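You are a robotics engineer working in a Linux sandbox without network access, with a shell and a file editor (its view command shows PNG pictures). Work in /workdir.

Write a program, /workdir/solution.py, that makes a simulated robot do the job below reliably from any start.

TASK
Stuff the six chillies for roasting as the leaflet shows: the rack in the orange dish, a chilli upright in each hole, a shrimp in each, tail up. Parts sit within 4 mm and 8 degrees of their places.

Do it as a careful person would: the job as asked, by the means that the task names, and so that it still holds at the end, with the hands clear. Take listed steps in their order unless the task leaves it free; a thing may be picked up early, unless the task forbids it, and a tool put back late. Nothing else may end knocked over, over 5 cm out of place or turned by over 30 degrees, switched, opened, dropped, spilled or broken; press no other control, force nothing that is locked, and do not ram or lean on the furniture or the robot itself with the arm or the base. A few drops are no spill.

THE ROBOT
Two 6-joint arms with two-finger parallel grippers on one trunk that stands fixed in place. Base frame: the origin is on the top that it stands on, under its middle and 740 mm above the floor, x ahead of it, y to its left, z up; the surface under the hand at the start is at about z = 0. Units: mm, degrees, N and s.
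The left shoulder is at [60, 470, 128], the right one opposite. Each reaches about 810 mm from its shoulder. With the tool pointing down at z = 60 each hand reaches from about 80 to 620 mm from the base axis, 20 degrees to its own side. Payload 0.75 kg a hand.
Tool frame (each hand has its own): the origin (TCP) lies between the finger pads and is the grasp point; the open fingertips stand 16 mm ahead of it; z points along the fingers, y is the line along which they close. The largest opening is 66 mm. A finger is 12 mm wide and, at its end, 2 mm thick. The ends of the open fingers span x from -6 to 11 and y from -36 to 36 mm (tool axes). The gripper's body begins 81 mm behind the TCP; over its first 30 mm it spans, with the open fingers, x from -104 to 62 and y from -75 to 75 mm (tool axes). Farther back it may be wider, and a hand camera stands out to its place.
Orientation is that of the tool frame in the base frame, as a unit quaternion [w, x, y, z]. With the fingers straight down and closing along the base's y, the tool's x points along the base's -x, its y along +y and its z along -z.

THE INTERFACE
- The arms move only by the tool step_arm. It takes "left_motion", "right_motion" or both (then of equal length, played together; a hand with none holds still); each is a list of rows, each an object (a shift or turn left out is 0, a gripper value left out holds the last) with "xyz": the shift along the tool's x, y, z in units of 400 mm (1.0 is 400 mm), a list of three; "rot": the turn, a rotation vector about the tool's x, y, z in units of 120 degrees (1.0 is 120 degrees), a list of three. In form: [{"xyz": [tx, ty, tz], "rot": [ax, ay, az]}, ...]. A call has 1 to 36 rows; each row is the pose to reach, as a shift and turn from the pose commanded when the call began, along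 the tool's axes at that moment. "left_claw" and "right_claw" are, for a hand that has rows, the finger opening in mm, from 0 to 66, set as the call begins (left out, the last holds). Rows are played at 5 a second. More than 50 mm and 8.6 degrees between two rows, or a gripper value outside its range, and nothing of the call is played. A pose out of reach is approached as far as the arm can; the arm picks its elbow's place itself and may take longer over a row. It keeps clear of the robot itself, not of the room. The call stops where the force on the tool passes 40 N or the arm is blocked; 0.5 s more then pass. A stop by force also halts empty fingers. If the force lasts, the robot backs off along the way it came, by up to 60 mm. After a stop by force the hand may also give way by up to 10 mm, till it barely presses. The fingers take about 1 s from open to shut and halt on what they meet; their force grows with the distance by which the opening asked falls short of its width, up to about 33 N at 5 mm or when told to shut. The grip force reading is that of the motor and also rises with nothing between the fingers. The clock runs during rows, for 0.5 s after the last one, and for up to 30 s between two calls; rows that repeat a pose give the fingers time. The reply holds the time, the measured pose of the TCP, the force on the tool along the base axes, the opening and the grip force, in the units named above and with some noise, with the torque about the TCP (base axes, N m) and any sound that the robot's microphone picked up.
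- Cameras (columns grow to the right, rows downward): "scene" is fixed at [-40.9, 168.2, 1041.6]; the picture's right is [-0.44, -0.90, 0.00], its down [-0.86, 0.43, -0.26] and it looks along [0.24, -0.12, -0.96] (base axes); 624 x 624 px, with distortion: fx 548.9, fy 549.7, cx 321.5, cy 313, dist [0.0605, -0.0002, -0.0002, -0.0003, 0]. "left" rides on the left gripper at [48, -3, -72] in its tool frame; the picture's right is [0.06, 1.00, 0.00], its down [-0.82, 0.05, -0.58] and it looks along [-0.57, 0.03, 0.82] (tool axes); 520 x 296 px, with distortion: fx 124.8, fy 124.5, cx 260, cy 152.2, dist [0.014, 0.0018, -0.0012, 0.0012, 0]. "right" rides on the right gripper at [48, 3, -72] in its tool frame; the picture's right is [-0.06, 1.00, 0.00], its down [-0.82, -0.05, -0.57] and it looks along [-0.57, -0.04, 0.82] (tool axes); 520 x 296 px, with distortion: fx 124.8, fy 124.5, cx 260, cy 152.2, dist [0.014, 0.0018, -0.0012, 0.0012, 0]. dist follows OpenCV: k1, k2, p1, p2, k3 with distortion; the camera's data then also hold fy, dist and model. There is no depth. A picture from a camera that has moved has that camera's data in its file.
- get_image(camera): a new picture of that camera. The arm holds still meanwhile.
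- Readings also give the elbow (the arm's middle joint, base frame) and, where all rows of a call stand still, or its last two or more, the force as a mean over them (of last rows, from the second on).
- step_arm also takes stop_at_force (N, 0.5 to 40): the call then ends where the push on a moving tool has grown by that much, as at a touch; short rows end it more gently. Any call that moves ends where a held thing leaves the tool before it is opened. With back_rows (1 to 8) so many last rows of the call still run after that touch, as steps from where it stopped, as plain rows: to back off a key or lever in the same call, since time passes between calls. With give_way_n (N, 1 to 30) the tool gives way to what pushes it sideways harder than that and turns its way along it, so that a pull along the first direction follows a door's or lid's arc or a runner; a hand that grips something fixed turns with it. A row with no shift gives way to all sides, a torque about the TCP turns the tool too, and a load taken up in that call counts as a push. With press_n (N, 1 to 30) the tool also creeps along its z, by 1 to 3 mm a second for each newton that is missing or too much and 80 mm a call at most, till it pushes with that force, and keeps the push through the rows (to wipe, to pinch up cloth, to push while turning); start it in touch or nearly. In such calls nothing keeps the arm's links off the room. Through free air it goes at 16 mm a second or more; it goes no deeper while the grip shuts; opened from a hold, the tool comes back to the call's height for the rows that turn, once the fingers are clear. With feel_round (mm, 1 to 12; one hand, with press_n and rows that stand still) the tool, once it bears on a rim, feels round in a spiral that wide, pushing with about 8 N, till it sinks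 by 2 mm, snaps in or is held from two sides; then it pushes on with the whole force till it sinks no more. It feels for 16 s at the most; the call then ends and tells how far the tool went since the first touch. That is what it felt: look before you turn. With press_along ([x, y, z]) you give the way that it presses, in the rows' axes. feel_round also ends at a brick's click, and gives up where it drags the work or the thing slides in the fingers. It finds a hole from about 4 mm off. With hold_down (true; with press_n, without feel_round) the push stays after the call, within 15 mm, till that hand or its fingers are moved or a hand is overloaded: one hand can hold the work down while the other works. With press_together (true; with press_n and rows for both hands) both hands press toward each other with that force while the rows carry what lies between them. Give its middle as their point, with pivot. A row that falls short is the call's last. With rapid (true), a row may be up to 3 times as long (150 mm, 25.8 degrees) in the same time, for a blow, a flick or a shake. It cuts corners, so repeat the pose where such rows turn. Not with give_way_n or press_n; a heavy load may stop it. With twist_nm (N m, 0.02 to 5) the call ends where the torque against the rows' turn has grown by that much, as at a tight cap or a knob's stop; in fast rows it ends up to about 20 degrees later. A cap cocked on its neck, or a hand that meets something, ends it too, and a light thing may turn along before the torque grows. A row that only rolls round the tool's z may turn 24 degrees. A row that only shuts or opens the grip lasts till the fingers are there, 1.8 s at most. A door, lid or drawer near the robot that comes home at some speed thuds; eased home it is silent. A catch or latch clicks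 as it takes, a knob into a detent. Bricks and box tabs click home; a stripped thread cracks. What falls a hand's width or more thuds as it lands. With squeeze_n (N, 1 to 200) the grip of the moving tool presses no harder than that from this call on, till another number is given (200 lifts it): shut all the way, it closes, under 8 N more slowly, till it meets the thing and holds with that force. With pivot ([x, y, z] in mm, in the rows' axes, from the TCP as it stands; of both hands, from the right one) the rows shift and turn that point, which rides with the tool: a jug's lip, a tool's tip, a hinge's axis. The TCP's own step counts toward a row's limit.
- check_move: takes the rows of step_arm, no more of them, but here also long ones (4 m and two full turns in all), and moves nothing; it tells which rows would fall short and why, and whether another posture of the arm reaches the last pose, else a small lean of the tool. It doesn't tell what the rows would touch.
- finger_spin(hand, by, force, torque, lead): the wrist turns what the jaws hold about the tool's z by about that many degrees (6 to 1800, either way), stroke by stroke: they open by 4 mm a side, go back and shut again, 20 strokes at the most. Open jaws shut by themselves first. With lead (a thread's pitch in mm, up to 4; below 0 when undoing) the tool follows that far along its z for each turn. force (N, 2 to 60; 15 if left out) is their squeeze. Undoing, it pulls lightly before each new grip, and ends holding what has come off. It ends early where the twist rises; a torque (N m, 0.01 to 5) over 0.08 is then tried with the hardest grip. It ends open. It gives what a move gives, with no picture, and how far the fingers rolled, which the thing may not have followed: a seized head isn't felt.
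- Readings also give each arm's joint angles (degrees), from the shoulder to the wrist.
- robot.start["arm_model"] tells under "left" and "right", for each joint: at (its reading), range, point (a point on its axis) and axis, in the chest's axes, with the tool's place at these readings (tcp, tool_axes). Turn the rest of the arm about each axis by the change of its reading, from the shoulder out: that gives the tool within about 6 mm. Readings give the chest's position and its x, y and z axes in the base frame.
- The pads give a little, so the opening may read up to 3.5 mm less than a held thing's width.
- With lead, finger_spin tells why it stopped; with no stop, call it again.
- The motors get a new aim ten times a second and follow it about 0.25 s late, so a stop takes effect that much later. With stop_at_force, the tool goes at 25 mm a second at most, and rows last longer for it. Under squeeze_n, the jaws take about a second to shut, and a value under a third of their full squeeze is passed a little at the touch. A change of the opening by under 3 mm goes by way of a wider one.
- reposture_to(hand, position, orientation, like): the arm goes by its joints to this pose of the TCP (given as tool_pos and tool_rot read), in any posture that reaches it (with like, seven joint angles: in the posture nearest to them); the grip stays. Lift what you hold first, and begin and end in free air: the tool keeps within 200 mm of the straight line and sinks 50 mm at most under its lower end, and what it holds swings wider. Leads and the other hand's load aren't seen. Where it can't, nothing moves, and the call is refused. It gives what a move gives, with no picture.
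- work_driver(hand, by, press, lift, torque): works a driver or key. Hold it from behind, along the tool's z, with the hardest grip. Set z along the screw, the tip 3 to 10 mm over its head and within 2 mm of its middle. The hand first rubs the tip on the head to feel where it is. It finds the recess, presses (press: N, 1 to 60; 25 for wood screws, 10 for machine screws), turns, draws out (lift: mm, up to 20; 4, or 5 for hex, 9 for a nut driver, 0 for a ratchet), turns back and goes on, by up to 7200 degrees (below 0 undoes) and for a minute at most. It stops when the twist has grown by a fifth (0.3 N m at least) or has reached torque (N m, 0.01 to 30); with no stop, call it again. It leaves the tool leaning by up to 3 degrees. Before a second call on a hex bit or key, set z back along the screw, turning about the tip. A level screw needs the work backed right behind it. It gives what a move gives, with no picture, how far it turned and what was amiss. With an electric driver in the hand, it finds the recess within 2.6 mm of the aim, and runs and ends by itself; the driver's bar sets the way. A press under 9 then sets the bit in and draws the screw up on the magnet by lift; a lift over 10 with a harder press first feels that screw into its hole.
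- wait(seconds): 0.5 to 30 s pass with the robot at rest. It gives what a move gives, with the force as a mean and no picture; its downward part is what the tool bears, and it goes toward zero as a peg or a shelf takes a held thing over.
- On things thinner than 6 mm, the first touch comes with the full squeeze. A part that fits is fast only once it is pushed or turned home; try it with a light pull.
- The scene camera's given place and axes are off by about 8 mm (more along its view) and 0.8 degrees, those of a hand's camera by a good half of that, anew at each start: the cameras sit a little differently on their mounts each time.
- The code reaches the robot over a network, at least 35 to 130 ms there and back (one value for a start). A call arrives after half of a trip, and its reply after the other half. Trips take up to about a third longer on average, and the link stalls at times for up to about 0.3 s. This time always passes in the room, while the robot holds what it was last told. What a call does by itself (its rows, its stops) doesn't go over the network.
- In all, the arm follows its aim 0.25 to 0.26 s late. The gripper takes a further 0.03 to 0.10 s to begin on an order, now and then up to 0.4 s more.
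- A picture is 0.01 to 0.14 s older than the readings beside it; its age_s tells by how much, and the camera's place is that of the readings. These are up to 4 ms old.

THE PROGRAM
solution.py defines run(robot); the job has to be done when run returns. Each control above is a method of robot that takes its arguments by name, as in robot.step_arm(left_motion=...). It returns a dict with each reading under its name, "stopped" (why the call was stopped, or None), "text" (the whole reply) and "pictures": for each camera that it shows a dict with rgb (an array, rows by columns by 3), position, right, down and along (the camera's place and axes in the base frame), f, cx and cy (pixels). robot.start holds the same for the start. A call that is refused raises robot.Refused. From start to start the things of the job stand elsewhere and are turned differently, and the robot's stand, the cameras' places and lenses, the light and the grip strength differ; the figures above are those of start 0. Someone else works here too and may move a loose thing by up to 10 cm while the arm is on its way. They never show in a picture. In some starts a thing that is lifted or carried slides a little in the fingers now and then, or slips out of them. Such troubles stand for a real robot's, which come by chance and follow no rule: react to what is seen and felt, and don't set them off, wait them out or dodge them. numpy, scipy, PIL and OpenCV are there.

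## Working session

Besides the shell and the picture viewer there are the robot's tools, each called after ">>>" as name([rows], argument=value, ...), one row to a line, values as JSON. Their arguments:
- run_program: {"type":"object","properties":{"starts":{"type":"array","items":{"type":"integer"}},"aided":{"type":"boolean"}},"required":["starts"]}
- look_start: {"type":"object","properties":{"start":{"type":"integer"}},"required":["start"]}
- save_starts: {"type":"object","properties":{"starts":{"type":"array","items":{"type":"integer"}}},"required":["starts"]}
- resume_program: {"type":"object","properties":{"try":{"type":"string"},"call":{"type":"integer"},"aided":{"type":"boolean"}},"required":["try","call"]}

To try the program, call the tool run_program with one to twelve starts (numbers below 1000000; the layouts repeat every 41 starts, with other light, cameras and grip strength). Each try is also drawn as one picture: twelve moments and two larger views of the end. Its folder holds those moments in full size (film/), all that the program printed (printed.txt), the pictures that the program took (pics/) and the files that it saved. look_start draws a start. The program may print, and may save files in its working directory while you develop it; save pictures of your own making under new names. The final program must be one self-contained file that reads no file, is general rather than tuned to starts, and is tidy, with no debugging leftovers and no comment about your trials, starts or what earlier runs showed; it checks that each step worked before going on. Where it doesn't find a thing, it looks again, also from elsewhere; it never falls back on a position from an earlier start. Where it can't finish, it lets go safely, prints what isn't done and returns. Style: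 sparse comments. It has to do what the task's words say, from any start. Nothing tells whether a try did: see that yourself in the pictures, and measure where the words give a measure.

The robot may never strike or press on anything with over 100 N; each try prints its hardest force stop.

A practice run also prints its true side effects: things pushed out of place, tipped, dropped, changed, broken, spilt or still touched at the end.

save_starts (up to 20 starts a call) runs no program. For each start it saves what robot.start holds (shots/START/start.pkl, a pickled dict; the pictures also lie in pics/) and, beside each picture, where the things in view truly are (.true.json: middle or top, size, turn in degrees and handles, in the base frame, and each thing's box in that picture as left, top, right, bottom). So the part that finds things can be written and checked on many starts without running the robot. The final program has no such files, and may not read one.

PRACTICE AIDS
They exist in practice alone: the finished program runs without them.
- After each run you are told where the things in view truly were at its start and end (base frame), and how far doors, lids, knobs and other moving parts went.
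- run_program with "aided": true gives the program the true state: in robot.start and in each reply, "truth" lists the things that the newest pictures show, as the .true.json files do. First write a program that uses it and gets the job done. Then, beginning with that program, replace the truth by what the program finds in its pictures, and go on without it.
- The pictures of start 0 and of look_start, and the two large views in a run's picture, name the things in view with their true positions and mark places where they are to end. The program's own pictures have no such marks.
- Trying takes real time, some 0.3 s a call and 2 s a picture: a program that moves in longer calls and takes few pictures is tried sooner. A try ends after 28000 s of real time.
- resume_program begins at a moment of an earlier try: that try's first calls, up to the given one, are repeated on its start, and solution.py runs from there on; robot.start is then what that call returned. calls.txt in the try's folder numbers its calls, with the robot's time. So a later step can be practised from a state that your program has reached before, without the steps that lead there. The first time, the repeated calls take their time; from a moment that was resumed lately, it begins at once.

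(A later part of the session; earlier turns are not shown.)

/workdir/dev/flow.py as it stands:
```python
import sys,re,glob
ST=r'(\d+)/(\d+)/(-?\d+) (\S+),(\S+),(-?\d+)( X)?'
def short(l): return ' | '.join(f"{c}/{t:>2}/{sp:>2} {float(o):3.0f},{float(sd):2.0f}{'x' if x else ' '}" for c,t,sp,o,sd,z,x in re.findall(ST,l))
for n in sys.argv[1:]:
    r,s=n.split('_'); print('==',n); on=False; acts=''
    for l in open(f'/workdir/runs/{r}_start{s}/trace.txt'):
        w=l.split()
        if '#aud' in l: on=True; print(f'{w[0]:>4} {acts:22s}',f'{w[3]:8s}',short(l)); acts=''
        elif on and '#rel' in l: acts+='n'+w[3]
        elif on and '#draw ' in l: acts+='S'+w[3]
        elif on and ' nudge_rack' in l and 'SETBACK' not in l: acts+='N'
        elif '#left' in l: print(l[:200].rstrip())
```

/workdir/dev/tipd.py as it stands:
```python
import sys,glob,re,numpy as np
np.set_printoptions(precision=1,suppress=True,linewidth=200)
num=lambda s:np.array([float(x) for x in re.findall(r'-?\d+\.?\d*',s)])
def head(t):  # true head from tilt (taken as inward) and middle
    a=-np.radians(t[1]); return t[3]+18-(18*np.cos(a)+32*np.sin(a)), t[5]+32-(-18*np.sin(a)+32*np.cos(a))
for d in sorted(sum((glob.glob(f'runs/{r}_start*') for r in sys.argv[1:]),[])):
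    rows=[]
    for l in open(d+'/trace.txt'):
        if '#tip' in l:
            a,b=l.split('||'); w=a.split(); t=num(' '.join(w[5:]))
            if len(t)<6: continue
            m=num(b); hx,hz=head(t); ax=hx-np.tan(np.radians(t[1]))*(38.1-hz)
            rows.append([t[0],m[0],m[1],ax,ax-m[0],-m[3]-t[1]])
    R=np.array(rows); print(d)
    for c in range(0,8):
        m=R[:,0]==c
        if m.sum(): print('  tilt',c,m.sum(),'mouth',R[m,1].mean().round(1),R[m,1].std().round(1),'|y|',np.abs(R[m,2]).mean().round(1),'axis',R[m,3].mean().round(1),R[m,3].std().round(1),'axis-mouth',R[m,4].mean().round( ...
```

```bash
cd /workdir; export OMP_NUM_THREADS=1; cat dev/hooks.py; python dev/flow.py 041_68 041_69 041_70; python dev/tipd.py 041
```

```text
# ---- dev hooks
import pickle, time, traceback
np.set_printoptions(precision=1, suppress=True, linewidth=220)
VARIANTS=[(3,-1.0),(5,-1.0),(3,0.7),(5,0.7)]; LIMIT=900; LOG=[]; TR=[]; STATE={'truth':None,'t':0,'depth':0}
TN={'dish':'roasting dish','rack':'chilli rack','chilli board':'chilli board','shrimp board':'shrimp board'}
def note(*a):
    TR.append(f"{len(LOG)-1:4d} {STATE['t']:5.0f}s "+' '*STATE['depth']+' '.join(str(x) for x in a))
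def strip(d):
    d=dict(d)
    if d.get('pictures'): d['pictures']={k:{a:b for a,b in p.items() if a!='rgb'} for k,p in d['pictures'].items()}
    return d
class Rec:
    def __init__(s,r): s.r=r; s.start=r.start; s.Refused=r.Refused; LOG.append(('start',None,strip(r.start)))
    def __getattr__(s,n):
        def f(**k):
            if len(LOG)>LIMIT: raise RuntimeError('call limit')
            try: d=getattr(s.r,n)(**k)
            except s.Refused as e:
                LOG.append((n,k,{'refused':str(e)})); note('REFUSED',n,e); raise
            LOG.append((n,k,strip(d))); STATE['t']=d.get('t',STATE['t'])
            if n=='get_image': STATE['truth']=d.get('truth')
            if d.get('stopped'): note('STOPPED',d['stopped'])
            for line in d['text'].split('\n'):
                if any(w in line for w in('sound','heard','thud','short','click')) and n!='check_move': note('TEXT',line[:200])
            return d
        return f
def show(x):
    if isinstance(x,Arm): return x.side
    if isinstance(x,Part): return f'<{x.kind.name} {x.hole} {(x.kind.centre(x.T) if isinstance(x.kind,Food) else x.T[:3,3])}>'
    if isinstance(x,(Food,Rack)): return x.name
    if isinstance(x,Plan): return f'Plan({x.score:.0f},{show(x.arm)},{show(x.part)}'+(',wall' if getattr(x.how,'aside',0) else '')+')'
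    if isinstance(x,Fit): return f'Fit(n{x.count},q{x.quality:.2f})'
    if isinstance(x,(bool,int,str,type(None),np.bool_)): return str(x)
    if isinstance(x,float): return f'{x:.2f}'
    if isinstance(x,np.ndarray): return str(x) if x.ndim==1 else f'@{x[:3,3]}'
    return '_'
def traced(cls,name,before=True,after=None):
    if not hasattr(cls,name): return
    f=getattr(cls,name)
    def g(self,*a,**k):
        if before: note(name,*[show(x) for x in a])
        STATE['depth']+=1; t0=time.process_time()
        try: r=f(self,*a,**k)
        except Setback as e:
            note('SETBACK in',name,e); raise
        finally: STATE['depth']-=1
        if after: after(self,r,time.process_time()-t0,*a)
        return r
    setattr(cls,name,g)
def true_centre(part): return apply(part.T,(0,0,36) if part.kind is CHILLI else (18,0,32))
def versus(part):
    if part.kind is RACK: ts=[t for t in STATE['truth'] or [] if t['name']==TN['rack']]; c=apply(part.T,[0,0,35])
    else: ts=[t for t in STATE['truth'] or [] if part.kind.name in t['name'] and t['name'][0] in 'hw']; c=true_centre(part)
    if not ts: return f'{c}'
    t=min(ts,key=lambda t:np.linalg.norm(c-t['centre']))
    return f"{c} err {c-t['centre']} tilt {angle(part.T[:3,2],UP):.1f}/{t['tilt']} yaw {bearing(part.T[:3,0]):.0f}/{t['yaw']}"
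SNAPS={}
def carrier_name(J,p):
    c=p.carrier
    for a in J.arms:
        if a.held is p: return a.side
    return c.args[0] if isinstance(c,partial) else None
def hold_index(p): return None if p.hold is None else -1 if p.hold is p.kind.top else p.kind.sides.index(p.hold)
def state_of(J):
    W=J.world
    return dict(x=W.x.copy(),P=W.P.copy(),stance=dict(W.stance),fallen=J.fallen,known=set(W.known),leaflet=J.leaflet.copy(),charted=J.charted,seated=J.seated,doubted=set(J.doubted),
        arms=[(a.q.copy(),a.opening,a in J.parked,a.command.copy(),a.way.copy(),a.lag.gain.copy(),a.lag.cov.copy(),a.load) for a in J.arms],
        parts=[('tab' if p.kind is TAB else p.kind.name,p.hole,p.local.copy(),carrier_name(J,p),hold_index(p)) for p in J.parts],truth=STATE['truth'],
        done=[(p.kind.name,p.hole) for p in J.kept if p in J.parts],drift=J.drift.copy(),unchecked=set(J.unchecked))
def load_state(J,s):
    W=J.world; W.keep(s['x'].copy(),s['P'].astype(float)); W.stance=dict(s['stance']) if 'stance' in s else {n:pose(None,[0,0,h]) for n,h in s['height'].items()}; J.fallen=s.get('fallen',False); W.known=set(s['known'])
    J.leaflet,J.charted,J.seated,J.doubted,J.unchecked=s['leaflet'],s['charted'],s['seated'],set(s['doubted']),set(s['unchecked'])
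    K={'tab':TAB,'rack':RACK,'chilli':CHILLI,'shrimp':SHRIMP}; J.drift=s.get('drift',pose())
    for a,(q,o,p,c,w,g,cov,load) in zip(J.arms,s['arms']):
        a.q,a.opening,a.command,a.way,a.lag.gain,a.lag.cov,a.load=q,o,c,w,g.copy(),cov.copy(),load
        if p: J.parked.add(a)
    for kn,hole,local,car,hi in s['parts']:
        arm=next((a for a in J.arms if a.side==car),None)
        p=Part(K[kn],(lambda a=arm:a.T) if arm else J.carrier(car),pose()); p.local=local; p.hole=hole; J.parts.append(p)
        p.hold=None if hi is None else p.kind.top if hi==-1 else p.kind.sides[hi]
        if arm: arm.held=p
        if (kn,hole) in s['done']: J.kept.add(p)
    J.truth=s['truth']
def snap(J,view):
    s=state_of(J); s['P']=s['P'].astype('f4'); s['view']=(view.arm.side,view.q.copy(),view.C.copy(),set(view.shown)); SNAPS[len(LOG)-1]=s
MARKS={}
def after_look(J,view,dt,arm):
    snap(J,view)
    o=[]
    for n in sorted(view.shown):
        t=[t for t in STATE['truth'] or [] if t['name']==TN[n]]; x=J.world.x[SPOTS[n]]
        o.append(n[:2]+(str(np.r_[x[:2]-t[0]['centre'][:2],wrap(x[2]-t[0]['yaw'],180)]) if t else ''))
    note('look',arm.side,arm.T[:3,3],*o,'DOUBT' if J.doubted else '',*J.doubted,f'{dt:.1f}s')

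def truth_of(J,hole,T=None):
    T=T or STATE['truth']
    if not T: return ''
    r=[t for t in T if t['name']=='chilli rack']
    if r: STATE['rack']=r[0]
    rack=STATE['rack']; a=np.radians(rack['yaw']); X=np.array([np.cos(a),np.sin(a)]); X*=np.sign(-X[1]); Y=np.array([-X[1],X[0]])
    s=1 if hole<3 else -1; H=np.array(rack['centre'][:2])+HOLES[hole][0]*X+HOLES[hole][1]*Y; o=''
    for t in T:
        c=np.array(t['centre'])
        if t['name'][0]=='h' and np.linalg.norm(c[:2]-H)<12: o+=f" C t{t['tilt']} z{c[2]:.0f}"
    for t in T:
        c=np.array(t['centre']); w=np.radians(t['yaw'])
        if t['name'][0]=='w' and np.linalg.norm(c[:2]-20*np.array([np.cos(w),np.sin(w)])-H)<20:
            spin=(t['yaw']-np.degrees(np.arctan2(*(s*Y)[::-1]))+180)%360-180
            o+=f" | S t{t['tilt']} spin{spin:.0f} out{(c[:2]-H)@Y*s-18:.1f} sd{(c[:2]-H)@X:.1f} z{c[2]:.0f}"
    return o

def brief(s):
    import re
    m=re.search(r'C t(\d+) z(\d+) \| S t(\d+) spin(\S+) out(\S+) sd(\S+) z(\d+)',s)
    if not m: return s
    c,_,t,sp,o,sd,z=map(float,m.groups())
    return f"{c:.0f}/{t:.0f}/{sp:.0f} {o:.1f},{sd:.0f},{z-70:.0f}"+' X'*bool(np.hypot(t,sp)>8 or np.linalg.norm([o,sd,z-70])>4)
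def est(J,hole):
    c,s=J.standing(CHILLI,hole),J.standing(SHRIMP,hole)
    if c is None: return 'empty'
    o=f"C{J.posture(c)[0][:2]}"
    if s: R=inv(c.T)@s.T; o+=f" S{J.posture(s)[0]} c{J.posture(s)[1]} r{rotvec(R[:3,:3])[1]:.1f} h{R[:3,3]-[0,0,33.9]}"
    return o
def rk():
    T=STATE['truth'] or []; r,d=[next((t for t in T if t['name']==n),None) for n in('chilli rack','roasting dish')]
    return f"R{r['centre'][0]-d['centre'][0]:.0f},{r['centre'][1]-d['centre'][1]:.0f},{(r['yaw']-d['yaw']+90)%180-90:.0f}" if r and d else 'R?'
def hook():
    def marked(name):
        f=getattr(Job,name)
        def g(J,*a):
            MARKS[len(LOG)-1]=state_of(J); return f(J,*a)
        setattr(Job,name,g)
    for n in 'fetch inspect nestle straighten seat_rack'.split(): marked(n)
    for n in 'survey locate search lift_rack bring_rack lower_rack seat_rack fetch lay_down deliver stand inspect regrip straighten nudge_rack nestle release lift_out fill recover close_on withdraw lose set_down set_right audit peer confirm'.split(): traced(Job,n)
    traced(Job,'look',False,after_look)
    traced(Job,'admit',False,lambda J,r,dt,v,n: r and note('admit',n,J.world.x[SPOTS[n]],f'{dt:.1f}s'))
    for n in 'plan_rack plan_fetch plan_regrip plan_rest'.split(): traced(Job,n,False,lambda J,r,dt,*a,n=n:note(n,show(r),f'{dt:.1f}s'))
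    0 and traced(Job,'is_crooked',False,lambda J,r,dt,p,*a:p.kind is SHRIMP and note('crooked',p.hole,p.kind.name,r,*J.posture(p)))
    traced(Job,'best_stop',False,lambda J,r,dt,*a: J.holder() and note('best_stop',r))
    global fit
    real_fit=fit
    def fit(outline,guess,*a,**k):
        r=real_fit(outline,guess,*a,**k); STATE.setdefault('fits',[]).append(f'n{r.count},q{r.quality:.2f},{gap(r.T,guess)[0]:.0f}mm,{gap(r.T,guess)[1]:.0f}d'); return r
    def fits(): return ' '.join(STATE.pop('fits',[]))
    traced(Job,'measure_held',False,lambda J,r,dt,*v: note('held',r,versus(v[0].arm.held),fits()))
    traced(Job,'review',False,lambda J,r,dt,v,food,*a: note('review',food.name,J.count(food),*([versus(a[0])] if a and a[0] is not None else []),fits(),f'{dt:.1f}s'))
    def mis(J,r,dt):
        T=STATE['truth'] or []; a,b=[next((t['centre'][:2] for t in T if t['name']==TN[n]),[np.nan]*2) for n in('rack','dish')]
        note('misfit',show(float(r)),J.world.x[SPOTS['rack']]-J.world.x[SPOTS['dish']],'true',np.subtract(a,b),fits()); note('#misfit',show(float(r)),rk())
    traced(Job,'rack_misfit',False,mis)
    def insp(J,r,dt,hole):
        note('fits',fits()); note('#insp',hole,rk(),truth_of(J,hole),'||',est(J,hole))
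        for food in(CHILLI,SHRIMP):
            p=J.standing(food,hole)
            if p: note('stands',food.name,versus(p),'posture',*J.posture(p))
    traced(Job,'inspect',False,insp)
    def now(J,hole): return brief(truth_of(J,hole,LOG[-1][2].get('truth')))
    real_nestle=Job.nestle; rng=np.random.default_rng()
    def nest(J,hole):
        global SOFT,LAND
        SOFT,LAND=VARIANTS[rng.integers(len(VARIANTS))]; note('#var',hole,SOFT,LAND); STATE['hole']=(J,hole)
        try: real_nestle(J,hole)
        finally: STATE['hole']=None
    Job.nestle=nest
    def believed(J,hole,arm):
        T=inv(J.seat(hole))@arm.held.T; return f"lean {rotvec(T[:3,:3])} mid {SHRIMP.centre(T)-[18,0,65.9]} head {T[:3,3]-[0,0,33.9]} o{arm.opening} f{arm.squeeze}"
    def tipl(J,r,dt,hole,m):
        if STATE.get('hole') and J.holder(): note('#tip',hole,rk(),now(J,hole),'||',np.array(m),believed(J,hole,J.holder()))
    traced(Job,'lean_chilli',False,tipl)
    def pre(J,r,dt,arm,*a):
        if STATE.get('hole') and arm.held: note('#at',STATE['hole'][1],rk(),now(J,STATE['hole'][1]),'||',believed(J,STATE['hole'][1],arm))
    traced(Job,'reach',False,pre)
    def after(J,r,dt):
        note('#left',r)
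        for k in range(1):
            note('#wait',rk(),' | '.join(f'{now(J,h):19s}' for h in range(6))); J.robot.wait(seconds=20)
    traced(Job,'work',False,after)
    traced(Job,'release',False,lambda J,r,dt,arm,hole,*a: note('#rel',hole,rk(),now(J,hole)))
    def aud(J,r,dt):
        note('#aud ',rk(),' | '.join(f'{now(J,h):19s}' for h in range(6)),f'{dt:.0f}s')
        def e(h):
            if len(J.contents(h))<2: return '-'
            c,s=J.contents(h); (sw,ow,sp),sh=J.posture(s)
            return f"{-J.posture(c)[0][1]:.0f}/{ow:.0f}/{sp:.0f} {sh[0]:.1f},{sh[1]*(-1 if h<3 else 1):.0f},{sh[2]:.0f} r{gap(J.berth(SHRIMP,h),s.T)[1]:.0f}".replace('-0 ','0 ')+f' h{(inv(J.seat(h))@s.T)[0,3]:.1f}'+'*'*bool(J.is_crooked(s))+'o'*bool(J.is_off(s))
        note('#est ',' '*len(rk()),' | '.join(f'{e(h):19s}' for h in range(6)))
    traced(Job,'audit',False,aud)
    traced(Job,'reach',False,lambda J,r,dt,arm,T,*a: note('reach',T[:3,3],'miss',r,'F',np.array(arm.reply[arm.side+'_force']),'o',arm.opening))
    traced(Job,'travel',False,lambda J,r,dt,arm,q: note('travel',arm.side,q.round(),f'{dt:.1f}s'))
    traced(Arm,'grip',False,lambda A,r,dt,*a: note('grip',*a,'->',r))
hook()
real_run=run
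def run(robot):
    try: real_run(Rec(robot))
    except Exception: print(traceback.format_exc()[-400:]); note(traceback.format_exc())
    finally:
        pickle.dump(LOG,open('log.pkl','wb')); pickle.dump(SNAPS,open('snaps.pkl','wb')); pickle.dump(MARKS,open('marks.pkl','wb')); open('trace.txt','w').write('\n'.join(TR)+'\n')
        print('calls',len(LOG),'t',STATE['t'])
== 041_68
 527                        R0,1,0   4/16/ 5   1,-9x | 1/10/ 1   6,-3x | 1/12/ 1   4,-3x | 0/ 5/ 0   6, 0x | 4/ 8/ 5   2,-4x | 2/ 3/-1   3, 0 
 643 n0n2n1n3n4             R0,1,0   4/ 4/ 0   0,-2  | 1/ 7/ 0   6, 0x | 1/ 8/-2   6, 3x | 1/ 8/ 1   6, 0x | 5/ 5/-1  -2,-2  | 0/ 7/-1   5, 0x
 737 n2n1n3n5               R0,1,0   2/ 8/ 0   6,-2x | 1/ 9/ 0   6,-0x | 1/10/-2   5, 1x | 2/10/ 1   6, 2x | 3/ 2/-1   0,-2  | 5/ 5/ 1  -2, 1 
 846 n0n2n1n3               R0,1,0   1/ 8/ 1   6,-1x | 1/ 9/-1   6, 0x | 2/11/ 0   6,-1x | 1/ 7/ 0   6, 0x | 0/ 8/-1   5,-1x | 2/ 2/ 2   1,-2 
== 041_69
 549                        R0,0,0   3/ 7/-2   4,-2x | 2/16/ 2   2,-7x | 2/13/ 6   3,-8x | 3/10/ 5   4,-2x | 1/ 7/-4   6, 0x | 5/ 8/ 2   0,-7x
 681 n0n2n1n3n5n4           R2,-1,0  2/ 7/ 0   6, 1x | 0/12/-11   5, 3x | 1/ 9/ 1   5, 2x | 6/ 6/-1  -5, 0x | 6/ 6/ 3  -2, 1  | 5/ 5/ 1  -2, 3 
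 768 n0n2n1n3               R3,-2,0  3/ 8/-4   3, 8x | 0/ 8/-2   5, 3x | 3/ 2/-1  -0,-3  | 6/ 6/-1  -2,-1  | 7/ 6/ 4  -3, 1  | 5/ 5/ 1  -1, 4x
 881 n0n2n1n5n4             R3,0,0   6/ 6/ 1  -4,-2x | 6/ 6/-6  -4,-0x | 2/10/-1   3, 3x | 3/ 4/-1   4,-4x | 1/ 8/ 0   6,-3x | 0/ 7/ 2   4, 1x
== 041_70
 420                        R0,1,1   3/14/ 8   5,-8x | 2/12/ 5   5,-5x | 3/12/-1   5,-4x | 2/14/ 3   5, 1x | 36/45/-151 -32,-29x
 506 n0n2n1n3               R0,1,1   4/ 4/ 1  -1,-3  | 1/10/-1   5, 2x | 3/ 3/ 1  -1, 0  | 6/ 6/-1  -3, 1 
 531 n1                     R0,1,1   4/ 4/ 1  -0,-3  | 0/ 8/-1   6, 1x | 3/ 3/ 1  -1,-1  | 6/ 6/-1  -3, 1  | 36/44/-149 -32,-30x
 562 n1                     R0,1,1   2/ 8/ 0   5,-4x | 6/ 6/-1  -4, 1x | 2/ 2/ 0   0, 0  | 6/ 6/-1  -3, 1  | 36/44/-149 -32,-30x
 606 n0n1                   R0,1,1   6/ 6/ 0  -2, 1  | 4/ 4/ 0   0, 0  | 0/ 6/ 0   5, 1x | 6/ 6/-1  -3, 1  | 36/44/-149 -32,-30x
 650 n0n2                   R0,1,1   6/ 6/ 0  -3, 0  | 3/ 3/ 0   1,-1  | 3/ 2/ 0   2, 2  | 6/ 6/-1  -3, 1  | 36/44/-148 -32,-30x
 718 n0                     R0,1,1   4/ 4/ 1  -1, 1  | 1/ 1/ 0   3,-1  | 2/ 3/ 1   4, 2x | 6/ 6/-1  -3, 1  | 36/44/-148 -32,-30x
runs/041_start68
  tilt 0 10 mouth 0.7 0.3 |y| 0.4 axis -1.5 1.3 axis-mouth -2.2 1.4
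  tilt 1 6 mouth 0.3 0.6 |y| 0.3 axis -1.3 1.4 axis-mouth -1.6 1.4
  tilt 2 1 mouth -1.9 0.0 |y| 0.2 axis -8.0 0.0 axis-mouth -6.1 0.0
  tilt 3 9 mouth -2.9 0.3 |y| 0.3 axis -8.1 0.6 axis-mouth -5.2 0.7
  tilt 4 13 mouth -3.2 0.7 |y| 0.7 axis -8.1 2.5 axis-mouth -4.9 1.9
  tilt 5 8 mouth -3.6 0.4 |y| 1.3 axis -7.4 1.6 axis-mouth -3.8 1.3
  tilt 6 2 mouth -4.2 0.5 |y| 1.2 axis -8.6 0.3 axis-mouth -4.4 0.2
  tilt 7 1 mouth -4.5 0.0 |y| 0.4 axis -10.8 0.0 axis-mouth -6.3 0.0
runs/041_start69
  tilt 0 6 mouth 0.5 0.6 |y| 0.7 axis -2.2 1.3 axis-mouth -2.7 1.4
  tilt 1 2 mouth 0.1 0.5 |y| 0.3 axis -2.1 0.3 axis-mouth -2.2 0.2
  tilt 2 6 mouth -0.0 0.8 |y| 0.5 axis -2.8 0.8 axis-mouth -2.8 0.8
  tilt 3 4 mouth -1.0 2.1 |y| 0.9 axis -4.4 2.1 axis-mouth -3.4 0.5
  tilt 4 6 mouth -2.2 0.8 |y| 1.4 axis -5.7 1.7 axis-mouth -3.5 1.0
  tilt 5 19 mouth -3.1 0.2 |y| 0.9 axis -7.4 1.1 axis-mouth -4.3 1.1
  tilt 6 9 mouth -4.2 0.5 |y| 1.0 axis -7.2 2.1 axis-mouth -3.0 2.0
  tilt 7 5 mouth -4.6 0.3 |y| 0.3 axis -8.7 0.9 axis-mouth -4.1 0.9
runs/041_start70
  tilt 0 8 mouth 0.3 0.6 |y| 0.6 axis -0.8 1.3 axis-mouth -1.1 1.7
  tilt 2 1 mouth -1.8 0.0 |y| 0.6 axis -7.6 0.0 axis-mouth -5.8 0.0
  tilt 3 2 mouth -2.8 0.1 |y| 1.2 axis -8.1 0.1 axis-mouth -5.4 0.3
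  tilt 4 2 mouth -3.5 0.1 |y| 0.4 axis -8.0 0.7 axis-mouth -4.5 0.6
  tilt 5 3 mouth -3.5 0.3 |y| 0.6 axis -8.6 0.2 axis-mouth -5.1 0.3
  tilt 6 8 mouth -4.3 0.2 |y| 0.6 axis -7.9 1.8 axis-mouth -3.5 1.8
  tilt 7 1 mouth -4.8 0.0 |y| 0.5 axis -9.7 0.0 axis-mouth -4.9 0.0
```

```bash
cd /workdir; grep -h '#' runs/041_start68/trace.txt | grep -v '#insp' | awk '$1>520 && $1<745' | cut -c1-190 | sed 's/  */ /g'
```

```text
 527 984s #aud R0,1,0 4/16/5 1.4,-9,1 X | 1/10/1 5.7,-3,-2 X | 1/12/1 3.8,-3,0 X | 0/5/0 5.5,0,-2 X | 4/8/5 1.9,-4,-1 X | 2/3/-1 3.4,0,-1 13s
 527 984s #est 1/-3/5 0.6,-8,0 r13 h2.6*o | -1/6/2 5.2,-3,-2 r9 h2.3*o | -1/1/1 4.3,-4,-1 r12 h3.6*o | -1/6/0 5.4,0,-2 r5 h2.2o | 2/3/5 2.1,-4,-1 r8 h0.2*o | 2/3/-2 3.1,-1,0 r5 h1
 527 984s #var 0 5 0.7
 534 998s #at 0 R0,1,0 4/6/5 2.9,-4,25 X || lean [-3.4 -0.5 4.7] mid [ 0.8 4.5 24.6] head [ 1.2 1.2 24.6] o13.8 f14.0
 536 999s #tip 0 R0,1,0 4/5/0 -1.4,-3,27 X || [-0.9 3. ] lean [-0.2 -5.1 0.1] mid [-2.4 2.7 27.4] head [ 0.5 2.6 25.9] o13.8 f13.8
 537 1001s #at 0 R0,1,0 5/5/0 -9.0,2,27 X || lean [ 0.1 -5.1 0. ] mid [-10.6 -1.9 26.5] head [-7.6 -1.9 25. ] o13.8 f7.7
 538 1001s #tip 0 R0,1,0 5/5/0 -9.0,2,27 X || [-3.9 0.4] lean [ 0.1 -5.1 0. ] mid [-10.5 -1.9 26.5] head [-7.6 -1.8 25. ] o13.8 f7.7
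 539 1003s #at 0 R0,1,0 5/6/0 -5.8,1,24 X || lean [-0.6 -6.2 0.1] mid [-6.7 -0.2 24.4] head [-3.2 -0.6 22.7] o13.8 f7.3
 540 1004s #at 0 R0,1,0 5/6/0 -2.7,-0,7 X || lean [-0.6 -6.1 0.1] mid [-4.5 0.6 6.6] head [-1. 0.2 4.9] o13.8 f7.4
 541 1006s #at 0 R0,1,0 5/6/0 -1.7,0,3 || lean [-0.6 -6.1 0.1] mid [-3. 0.5 2.6] head [0.6 0.1 0.9] o13.8 f7.0
 543 1009s #rel 0 R0,1,0 5/5/0 -0.5,-2,1
 543 1009s #var 2 3 -1.0
 551 1022s #at 2 R0,1,0 0/3/2 1.6,-2,25 X || lean [0.3 1.1 1.4] mid [ 1.6 1.8 25.3] head [ 0.9 1.5 25.7] o13.8 f13.0
 553 1024s #tip 2 R0,1,0 0/5/0 -4.8,2,27 X || [ 0.8 -0.7] lean [-0.1 -4.8 -0.2] mid [-4.7 -0.9 27.7] head [-1.9 -0.9 26.3] o13.8 f13.6
 554 1026s #at 2 R0,1,0 4/5/0 -9.7,-0,27 X || lean [ 0. -4.9 -0.2] mid [-9.7 0.4 27.3] head [-6.9 0.5 25.9] o14.1 f5.2
 555 1026s #tip 2 R0,1,0 4/5/0 -9.7,-0,27 X || [-3.4 0.9] lean [ 0. -4.9 -0.2] mid [-9.8 0.5 27.3] head [-7. 0.6 25.9] o14.1 f5.2
 556 1027s #at 2 R0,1,0 4/6/0 -4.6,-0,23 X || lean [-0.8 -5.9 0.1] mid [-5.4 0.8 22.9] head [-2. 0.3 21.2] o14.1 f4.7
 557 1029s #at 2 R0,1,0 4/6/0 -3.5,-1,4 X || lean [-1.3 -5.9 -0. ] mid [-3.7 1.4 4.4] head [-0.3 0.7 2.7] o14.1 f4.7
 558 1030s #at 2 R0,1,0 4/7/0 -1.6,-0,2 || lean [-1.4 -6.2 -0.1] mid [-1.9 0. 2.1] head [ 1.6 -0.7 0.3] o14.1 f4.6
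 560 1033s #rel 2 R0,1,0 1/7/-2 6.1,3,-2 X
 560 1033s #var 1 5 -1.0
 570 1049s #at 1 R0,1,0 0/3/2 3.5,-1,25 X || lean [-0.5 1.3 2. ] mid [ 2.9 0.4 25. ] head [ 2.2 -0.5 25.5] o12.9 f15.3
 572 1050s #tip 1 R0,1,0 0/4/-1 -2.8,1,26 X || [ 0.7 -0.1] lean [-0. -4.7 -0.3] mid [-2.9 -0.9 26.6] head [-0.2 -0.8 25.2] o12.9 f15.1
 573 1052s #at 1 R0,1,0 3/4/0 -9.8,0,27 X || lean [-0.1 -5.2 0.2] mid [-10.3 -0.1 27. ] head [-7.3 -0.3 25.5] o13.7 f7.5
 574 1052s #tip 1 R0,1,0 3/4/0 -9.8,0,27 X || [-2.7 -0. ] lean [-0.1 -5.2 0.2] mid [-10.3 -0.2 26.9] head [-7.4 -0.3 25.4] o13.7 f7.5
 575 1053s #at 1 R0,1,0 5/4/-1 -10.8,0,27 X || lean [-0.2 -4.8 -0.2] mid [-10.6 -0.5 27.1] head [-7.8 -0.6 25.7] o13.7 f7.4
 576 1053s #tip 1 R0,1,0 5/4/-1 -10.8,0,27 X || [-3.9 -0.1] lean [-0.2 -4.8 -0.2] mid [-10.6 -0.5 27.2] head [-7.8 -0.6 25.8] o13.7 f7.4
 577 1055s #at 1 R0,1,0 5/5/-1 -6.8,1,22 X || lean [-0. -5.8 -0.1] mid [-7.4 -0.4 22.4] head [-4. -0.4 20.8] o13.7 f7.2
 578 1056s #at 1 R0,1,0 5/5/0 -3.7,0,5 X || lean [-0.1 -5.8 -0.1] mid [-3.8 -0.3 4.8] head [-0.4 -0.4 3.2] o13.7 f7.4
 579 1058s #at 1 R0,1,0 4/5/0 -2.7,0,1 || lean [-0. -5.9 -0.1] mid [-2.7 0. 1.6] head [ 0.7 0. -0.1] o13.7 f7.6
 581 1061s #rel 1 R0,1,0 0/7/-1 6.3,0,-2 X
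 581 1061s #var 3 3 -1.0
 589 1079s #at 3 R0,1,0 0/2/0 0.5,1,25 X || lean [-0.8 0.8 -0.6] mid [ 0.7 1. 25.2] head [ 0.3 0.8 25.5] o13.4 f14.5
 591 1080s #tip 3 R0,1,0 0/4/1 -2.6,0,27 X || [1.1 0.3] lean [ 0.2 -4.8 0.2] mid [-2.8 0.5 26.8] head [-0. 0.5 25.4] o13.4 f14.4
 592 1082s #at 3 R0,1,0 4/4/1 -10.8,-1,25 X || lean [-0. -5.1 0. ] mid [-10.1 -1. 25.7] head [-7.2 -1. 24.2] o14.2 f4.9
 593 1082s #tip 3 R0,1,0 4/4/1 -10.8,-1,25 X || [-3.2 0.1] lean [-0. -5.1 0. ] mid [-10. -1. 25.6] head [-7.1 -1.1 24.1] o14.2 f4.9
 594 1084s #at 3 R0,1,0 4/5/1 -5.8,-2,20 X || lean [-0.1 -5.9 -0.1] mid [-5.9 -1.6 20.3] head [-2.5 -1.6 18.6] o14.2 f5.2
 597 1087s #at 3 R0,1,0 0/5/1 -3.6,0,5 X || lean [-0.4 -5.9 -0.1] mid [-3.8 0.4 5. ] head [-0.4 0.2 3.4] o14.2 f5.0
 598 1089s #at 3 R0,1,0 2/3/1 -1.6,0,1 || lean [-0.2 -6.1 0. ] mid [-0.9 0.5 1.8] head [2.6 0.4 0.1] o14.2 f4.6
 600 1092s #rel 3 R0,1,0 1/8/1 5.5,0,-2 X
 600 1092s #var 4 5 -1.0
 609 1111s #at 4 R0,1,0 1/4/4 1.3,-1,25 X || lean [ 3.6 -1.9 4.3] mid [-0.5 -0.3 25.5] head [ 0.6 0.5 25. ] o13.1 f14.6
 611 1112s #tip 4 R0,1,0 1/1/-1 -3.0,-2,26 X || [ 1.1 -0.3] lean [-0.1 -5. 0.2] mid [-4.3 -1.9 26.6] head [-1.5 -2. 25.2] o13.1 f13.9
 612 1114s #at 4 R0,1,0 4/1/-1 -8.8,-1,26 X || lean [-0.1 -5.1 0.1] mid [-10.4 -0.1 26.9] head [-7.6 -0.1 25.4] o13.5 f7.9
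 613 1114s #tip 4 R0,1,0 4/1/-1 -8.8,-1,26 X || [-2.8 -1.7] lean [-0.1 -5.1 0. ] mid [-10.6 -0.1 26.8] head [-7.7 -0.2 25.4] o13.5 f7.9
 614 1115s #at 4 R0,1,0 4/2/-1 -8.6,1,26 X || lean [-0.1 -4.9 0.2] mid [-9.9 1.6 27. ] head [-7.1 1.4 25.6] o13.5 f7.2
 615 1115s #tip 4 R0,1,0 4/2/-1 -8.6,1,26 X || [-2.9 -0.6] lean [-0.1 -4.9 0.2] mid [-10. 1.5 27. ] head [-7.2 1.4 25.5] o13.5 f7.2
 616 1117s #at 4 R0,1,0 5/3/-1 -9.7,0,25 X || lean [-0.1 -5.2 -0.1] mid [-9.8 0.4 25.7] head [-6.9 0.4 24.2] o13.5 f8.0
 617 1117s #tip 4 R0,1,0 5/3/-1 -9.7,0,25 X || [-3.5 -1.1] lean [-0.1 -5.2 -0.1] mid [-9.8 0.4 25.7] head [-6.9 0.3 24.2] o13.5 f8.0
 618 1118s #at 4 R0,1,0 6/4/-1 -5.9,-2,22 X || lean [ 1.4 -6. 0.1] mid [-6.6 -1.5 22.8] head [-3.1 -0.8 21.1] o13.5 f7.2
 621 1122s #at 4 R0,1,0 5/4/-1 -1.7,-0,3 || lean [ 1.4 -6.1 -0.1] mid [-3.2 -0.6 3.5] head [0.3 0.2 1.8] o13.5 f7.5
 622 1123s #at 4 R0,1,0 5/4/-1 -1.7,-0,1 || lean [ 1.4 -6. 0. ] mid [-3. -0.6 1.8] head [0.5 0.2 0.1] o13.5 f7.2
 624 1126s #rel 4 R0,1,0 5/5/-1 -1.8,-2,1
 643 1170s #aud R0,1,0 4/4/0 0.5,-2,1 | 1/7/0 6.3,0,-2 X | 1/8/-2 6.1,3,-2 X | 1/8/1 5.5,0,-2 X | 5/5/-1 -1.8,-2,1 | 0/7/-1 5.3,0,-2 X 11s
 643 1170s #est 2/-1/0 -0.7,-2,1 r1 h-0.2 | -1/8/1 5.5,0,-2 r7 h1.4*o | -1/8/-2 6.0,3,-2 r8 h1.5*o | -2/8/1 5.9,0,-2 r6 h1.7*o | 4/-8/0 -0.4,-1,1 r3 h4.0 | 0/6/-2 5.2,-0,-2 r7 h1.7
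 643 1170s #var 2 3 -1.0
 652 1188s #at 2 R0,1,0 0/0/-2 1.3,1,27 X || lean [ 0.5 0.4 -1.9] mid [ 2.4 -1.8 26.9] head [ 2.1 -0.9 27. ] o12.9 f14.6
 654 1190s #tip 2 R0,1,0 0/6/-1 -4.7,1,28 X || [ 0.8 -0.4] lean [-0.2 -5. -0.2] mid [-4.4 -0.8 28.1] head [-1.5 -0.8 26.7] o12.9 f14.7
 655 1192s #at 2 R0,1,0 3/6/-1 -10.7,-0,27 X || lean [-0. -5.2 -0.2] mid [-9.8 0.3 27.6] head [-6.8 0.3 26.1] o13.6 f5.4
 656 1192s #tip 2 R0,1,0 3/6/-1 -10.7,-0,27 X || [-2.8 -0.2] lean [-0. -5.2 -0.2] mid [-9.7 0.3 27.6] head [-6.7 0.4 26.1] o13.6 f5.4
 657 1193s #at 2 R0,1,0 4/6/0 -10.7,-0,27 X || lean [-0.1 -5.3 0.4] mid [-10.8 0.7 27.3] head [-7.7 0.5 25.7] o13.6 f4.4
 658 1193s #tip 2 R0,1,0 4/6/0 -10.7,-0,27 X || [-3.7 0.4] lean [-0.1 -5.3 0.4] mid [-10.8 0.7 27.3] head [-7.7 0.5 25.8] o13.6 f4.4
 659 1194s #at 2 R0,1,0 1/7/-1 -7.6,-1,26 X || lean [-0.4 -6. -0.2] mid [-6.8 0.9 26.2] head [-3.4 0.8 24.5] o13.6 f4.1
 660 1196s #at 2 R0,1,0 1/7/-1 -3.6,-0,4 X || lean [-0.2 -6.1 -0.2] mid [-3.7 0. 3.9] head [-0.3 -0. 2.2] o13.6 f4.9
 661 1197s #at 2 R0,1,0 2/5/0 -3.7,1,2 X || lean [-0.7 -5.9 -0. ] mid [-2.8 -0.9 2.3] head [ 0.6 -1.3 0.6] o13.6 f4.4
 663 1201s #rel 2 R0,1,0 1/10/-2 5.3,1,-3 X
 663 1201s #var 1 3 0.7
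 671 1214s #at 1 R0,1,0 0/1/0 3.2,1,26 X || lean [-0. 1.1 0.6] mid [ 2.8 -0.8 26.5] head [ 2.2 -1.1 26.9] o13.5 f12.4
 673 1215s #tip 1 R0,1,0 0/5/-1 -2.7,0,27 X || [ 1.2 -0. ] lean [ 0.1 -4.8 -0.4] mid [-3.4 -0.2 27.1] head [-0.7 -0.1 25.7] o13.5 f12.3
 674 1217s #at 1 R0,1,0 4/5/-1 -10.7,-1,26 X || lean [-0. -4.8 -0.3] mid [-10.6 0.3 25.9] head [-7.9 0.4 24.5] o13.8 f4.7
 675 1217s #tip 1 R0,1,0 4/5/-1 -10.7,-1,26 X || [-3.5 0. ] lean [-0. -4.8 -0.3] mid [-10.6 0.5 25.9] head [-7.9 0.5 24.5] o13.8 f4.7
 676 1218s #at 1 R0,1,0 4/6/-1 -5.6,-1,23 X || lean [ 0.2 -6.1 -0.1] mid [-6.1 0.8 22.8] head [-2.6 0.9 21.1] o13.8 f5.0
 677 1220s #at 1 R0,1,0 4/6/-1 -3.6,-1,5 X || lean [ 0.2 -6.1 -0.2] mid [-3.9 0.7 5.5] head [-0.4 0.9 3.8] o13.8 f4.5
 678 1221s #at 1 R0,1,0 4/6/-1 -2.6,-1,2 || lean [ 0.2 -6. 0. ] mid [-3. 1.2 2.1] head [0.4 1.3 0.4] o13.8 f4.8
 680 1225s #rel 1 R0,1,0 1/8/0 6.5,-0,-2 X
 680 1225s #var 3 3 0.7
 688 1237s #at 3 R0,1,0 0/3/2 1.5,1,24 X || lean [-0.4 1.8 1.6] mid [ 2.1 0.7 24.3] head [ 1.1 -0. 24.9] o13.9 f13.4
 690 1238s #tip 3 R0,1,0 0/5/0 -1.6,0,26 X || [ 0.7 -0.4] lean [-0.1 -4.8 0.1] mid [-1.6 0.5 26.3] head [ 1.2 0.4 24.9] o13.9 f13.3
 691 1241s #at 3 R0,1,0 2/5/0 -9.7,0,26 X || lean [-0.2 -5.2 0.1] mid [-9.5 -0.2 26.5] head [-6.6 -0.3 25. ] o14.2 f4.5
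 692 1241s #tip 3 R0,1,0 2/5/0 -9.7,0,26 X || [-1.9 -0.2] lean [-0.2 -5.2 0. ] mid [-9.5 -0.2 26.5] head [-6.5 -0.3 25. ] o14.2 f4.5
 693 1242s #at 3 R0,1,0 3/5/0 -10.7,0,26 X || lean [-0.1 -5.2 -0.1] mid [-10.2 0.2 26.4] head [-7.2 0.2 24.9] o14.2 f4.3
 694 1242s #tip 3 R0,1,0 3/5/0 -10.7,0,26 X || [-3.2 -0.4] lean [-0.1 -5.2 -0.1] mid [-10.2 0.2 26.4] head [-7.3 0.2 24.9] o14.2 f4.3
 695 1243s #at 3 R0,1,0 0/6/0 -5.8,-2,24 X || lean [ 0.6 -6. -0.1] mid [-5.7 -1.5 24.5] head [-2.2 -1.2 22.8] o14.2 f4.8
 696 1245s #at 3 R0,1,0 0/6/0 -3.7,-1,6 X || lean [ 0.3 -6.2 0. ] mid [-3.4 -0.8 6.3] head [ 0.2 -0.7 4.5] o14.2 f4.7
 697 1246s #at 3 R0,1,0 0/6/0 -3.6,0,2 X || lean [ 0.2 -6. 0. ] mid [-2.8 0.3 2.3] head [0.7 0.4 0.6] o14.2 f4.8
 699 1250s #rel 3 R0,1,0 2/10/1 5.7,2,-3 X
 699 1250s #var 5 5 0.7
 707 1263s #at 5 R0,1,0 0/1/-1 1.4,0,28 X || lean [-0.2 -0.2 -2.4] mid [ 1.5 -0. 28.2] head [ 1.7 0.6 28.1] o13.5 f14.3
 709 1264s #tip 5 R0,1,0 0/4/1 -4.7,0,24 X || [1. 0.1] lean [-0.2 -5.1 0.2] mid [-4.4 -0.2 24.7] head [-1.5 -0.3 23.2] o13.5 f13.6
 710 1266s #at 5 R0,1,0 4/4/1 -9.8,-0,26 X || lean [-0.2 -5.1 0.1] mid [-9.2 -0.5 26.3] head [-6.3 -0.6 24.8] o14.1 f7.7
 711 1266s #tip 5 R0,1,0 4/4/1 -9.8,-0,26 X || [-3. -0.2] lean [-0.3 -5.1 0.1] mid [-9.1 -0.5 26.2] head [-6.2 -0.7 24.8] o14.1 f7.7
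 712 1267s #at 5 R0,1,0 6/3/1 -9.4,3,27 X || lean [ 0.7 -4.7 -0. ] mid [-10.6 2.9 28. ] head [-7.9 3.3 26.6] o14.1 f7.2
 713 1267s #tip 5 R0,1,0 6/3/1 -9.4,3,27 X || [-3.7 2.2] lean [ 0.7 -4.7 -0. ] mid [-10.7 2.9 28. ] head [-8. 3.3 26.6] o14.1 f7.2
 714 1268s #at 5 R0,1,0 6/5/1 -4.5,2,23 X || lean [-2.7 -6. 0.1] mid [-5.8 2.1 24.1] head [-2.3 0.5 22.5] o14.1 f7.5
 715 1270s #at 5 R0,1,0 6/5/1 -2.6,1,5 X || lean [-2.9 -6. 0. ] mid [-3.7 1.4 5.8] head [-0.2 -0.3 4.2] o14.1 f7.3
 716 1271s #at 5 R0,1,0 5/5/1 -1.6,1,1 || lean [-2.8 -6. -0.1] mid [-2.6 0.6 2. ] head [ 0.8 -1. 0.4] o14.1 f7.5
 718 1275s #rel 5 R0,1,0 5/5/1 -1.6,1,2
 737 1319s #aud R0,1,0 2/8/0 5.6,-2,-2 X | 1/9/0 6.5,-0,-3 X | 1/10/-2 5.3,1,-3 X | 2/10/1 5.7,2,-3 X | 3/2/-1 0.1,-2,0 | 5/5/1 -1.6,1,2 10s
 737 1319s #est -1/7/0 5.0,-2,-2 r8 h1.0*o | -2/9/1 5.6,-2,-2 r7 h1.0*o | -1/11/-2 5.8,1,-4 r10 h-0.0*o | -2/9/1 6.0,2,-3 r7 h1.0*o | 2/-4/0 1.7,-1,0 r2 h3.9 | 4/-6/2 -2.3,1,2 r4 h
 737 1319s #var 0 3 -1.0
 744 1333s #at 0 R0,1,0 1/1/0 3.4,-0,26 X || lean [-0.6 1.1 -0.2] mid [ 2.8 0. 26.3] head [ 2.2 -0.2 26.6] o13.8 f14.1
```

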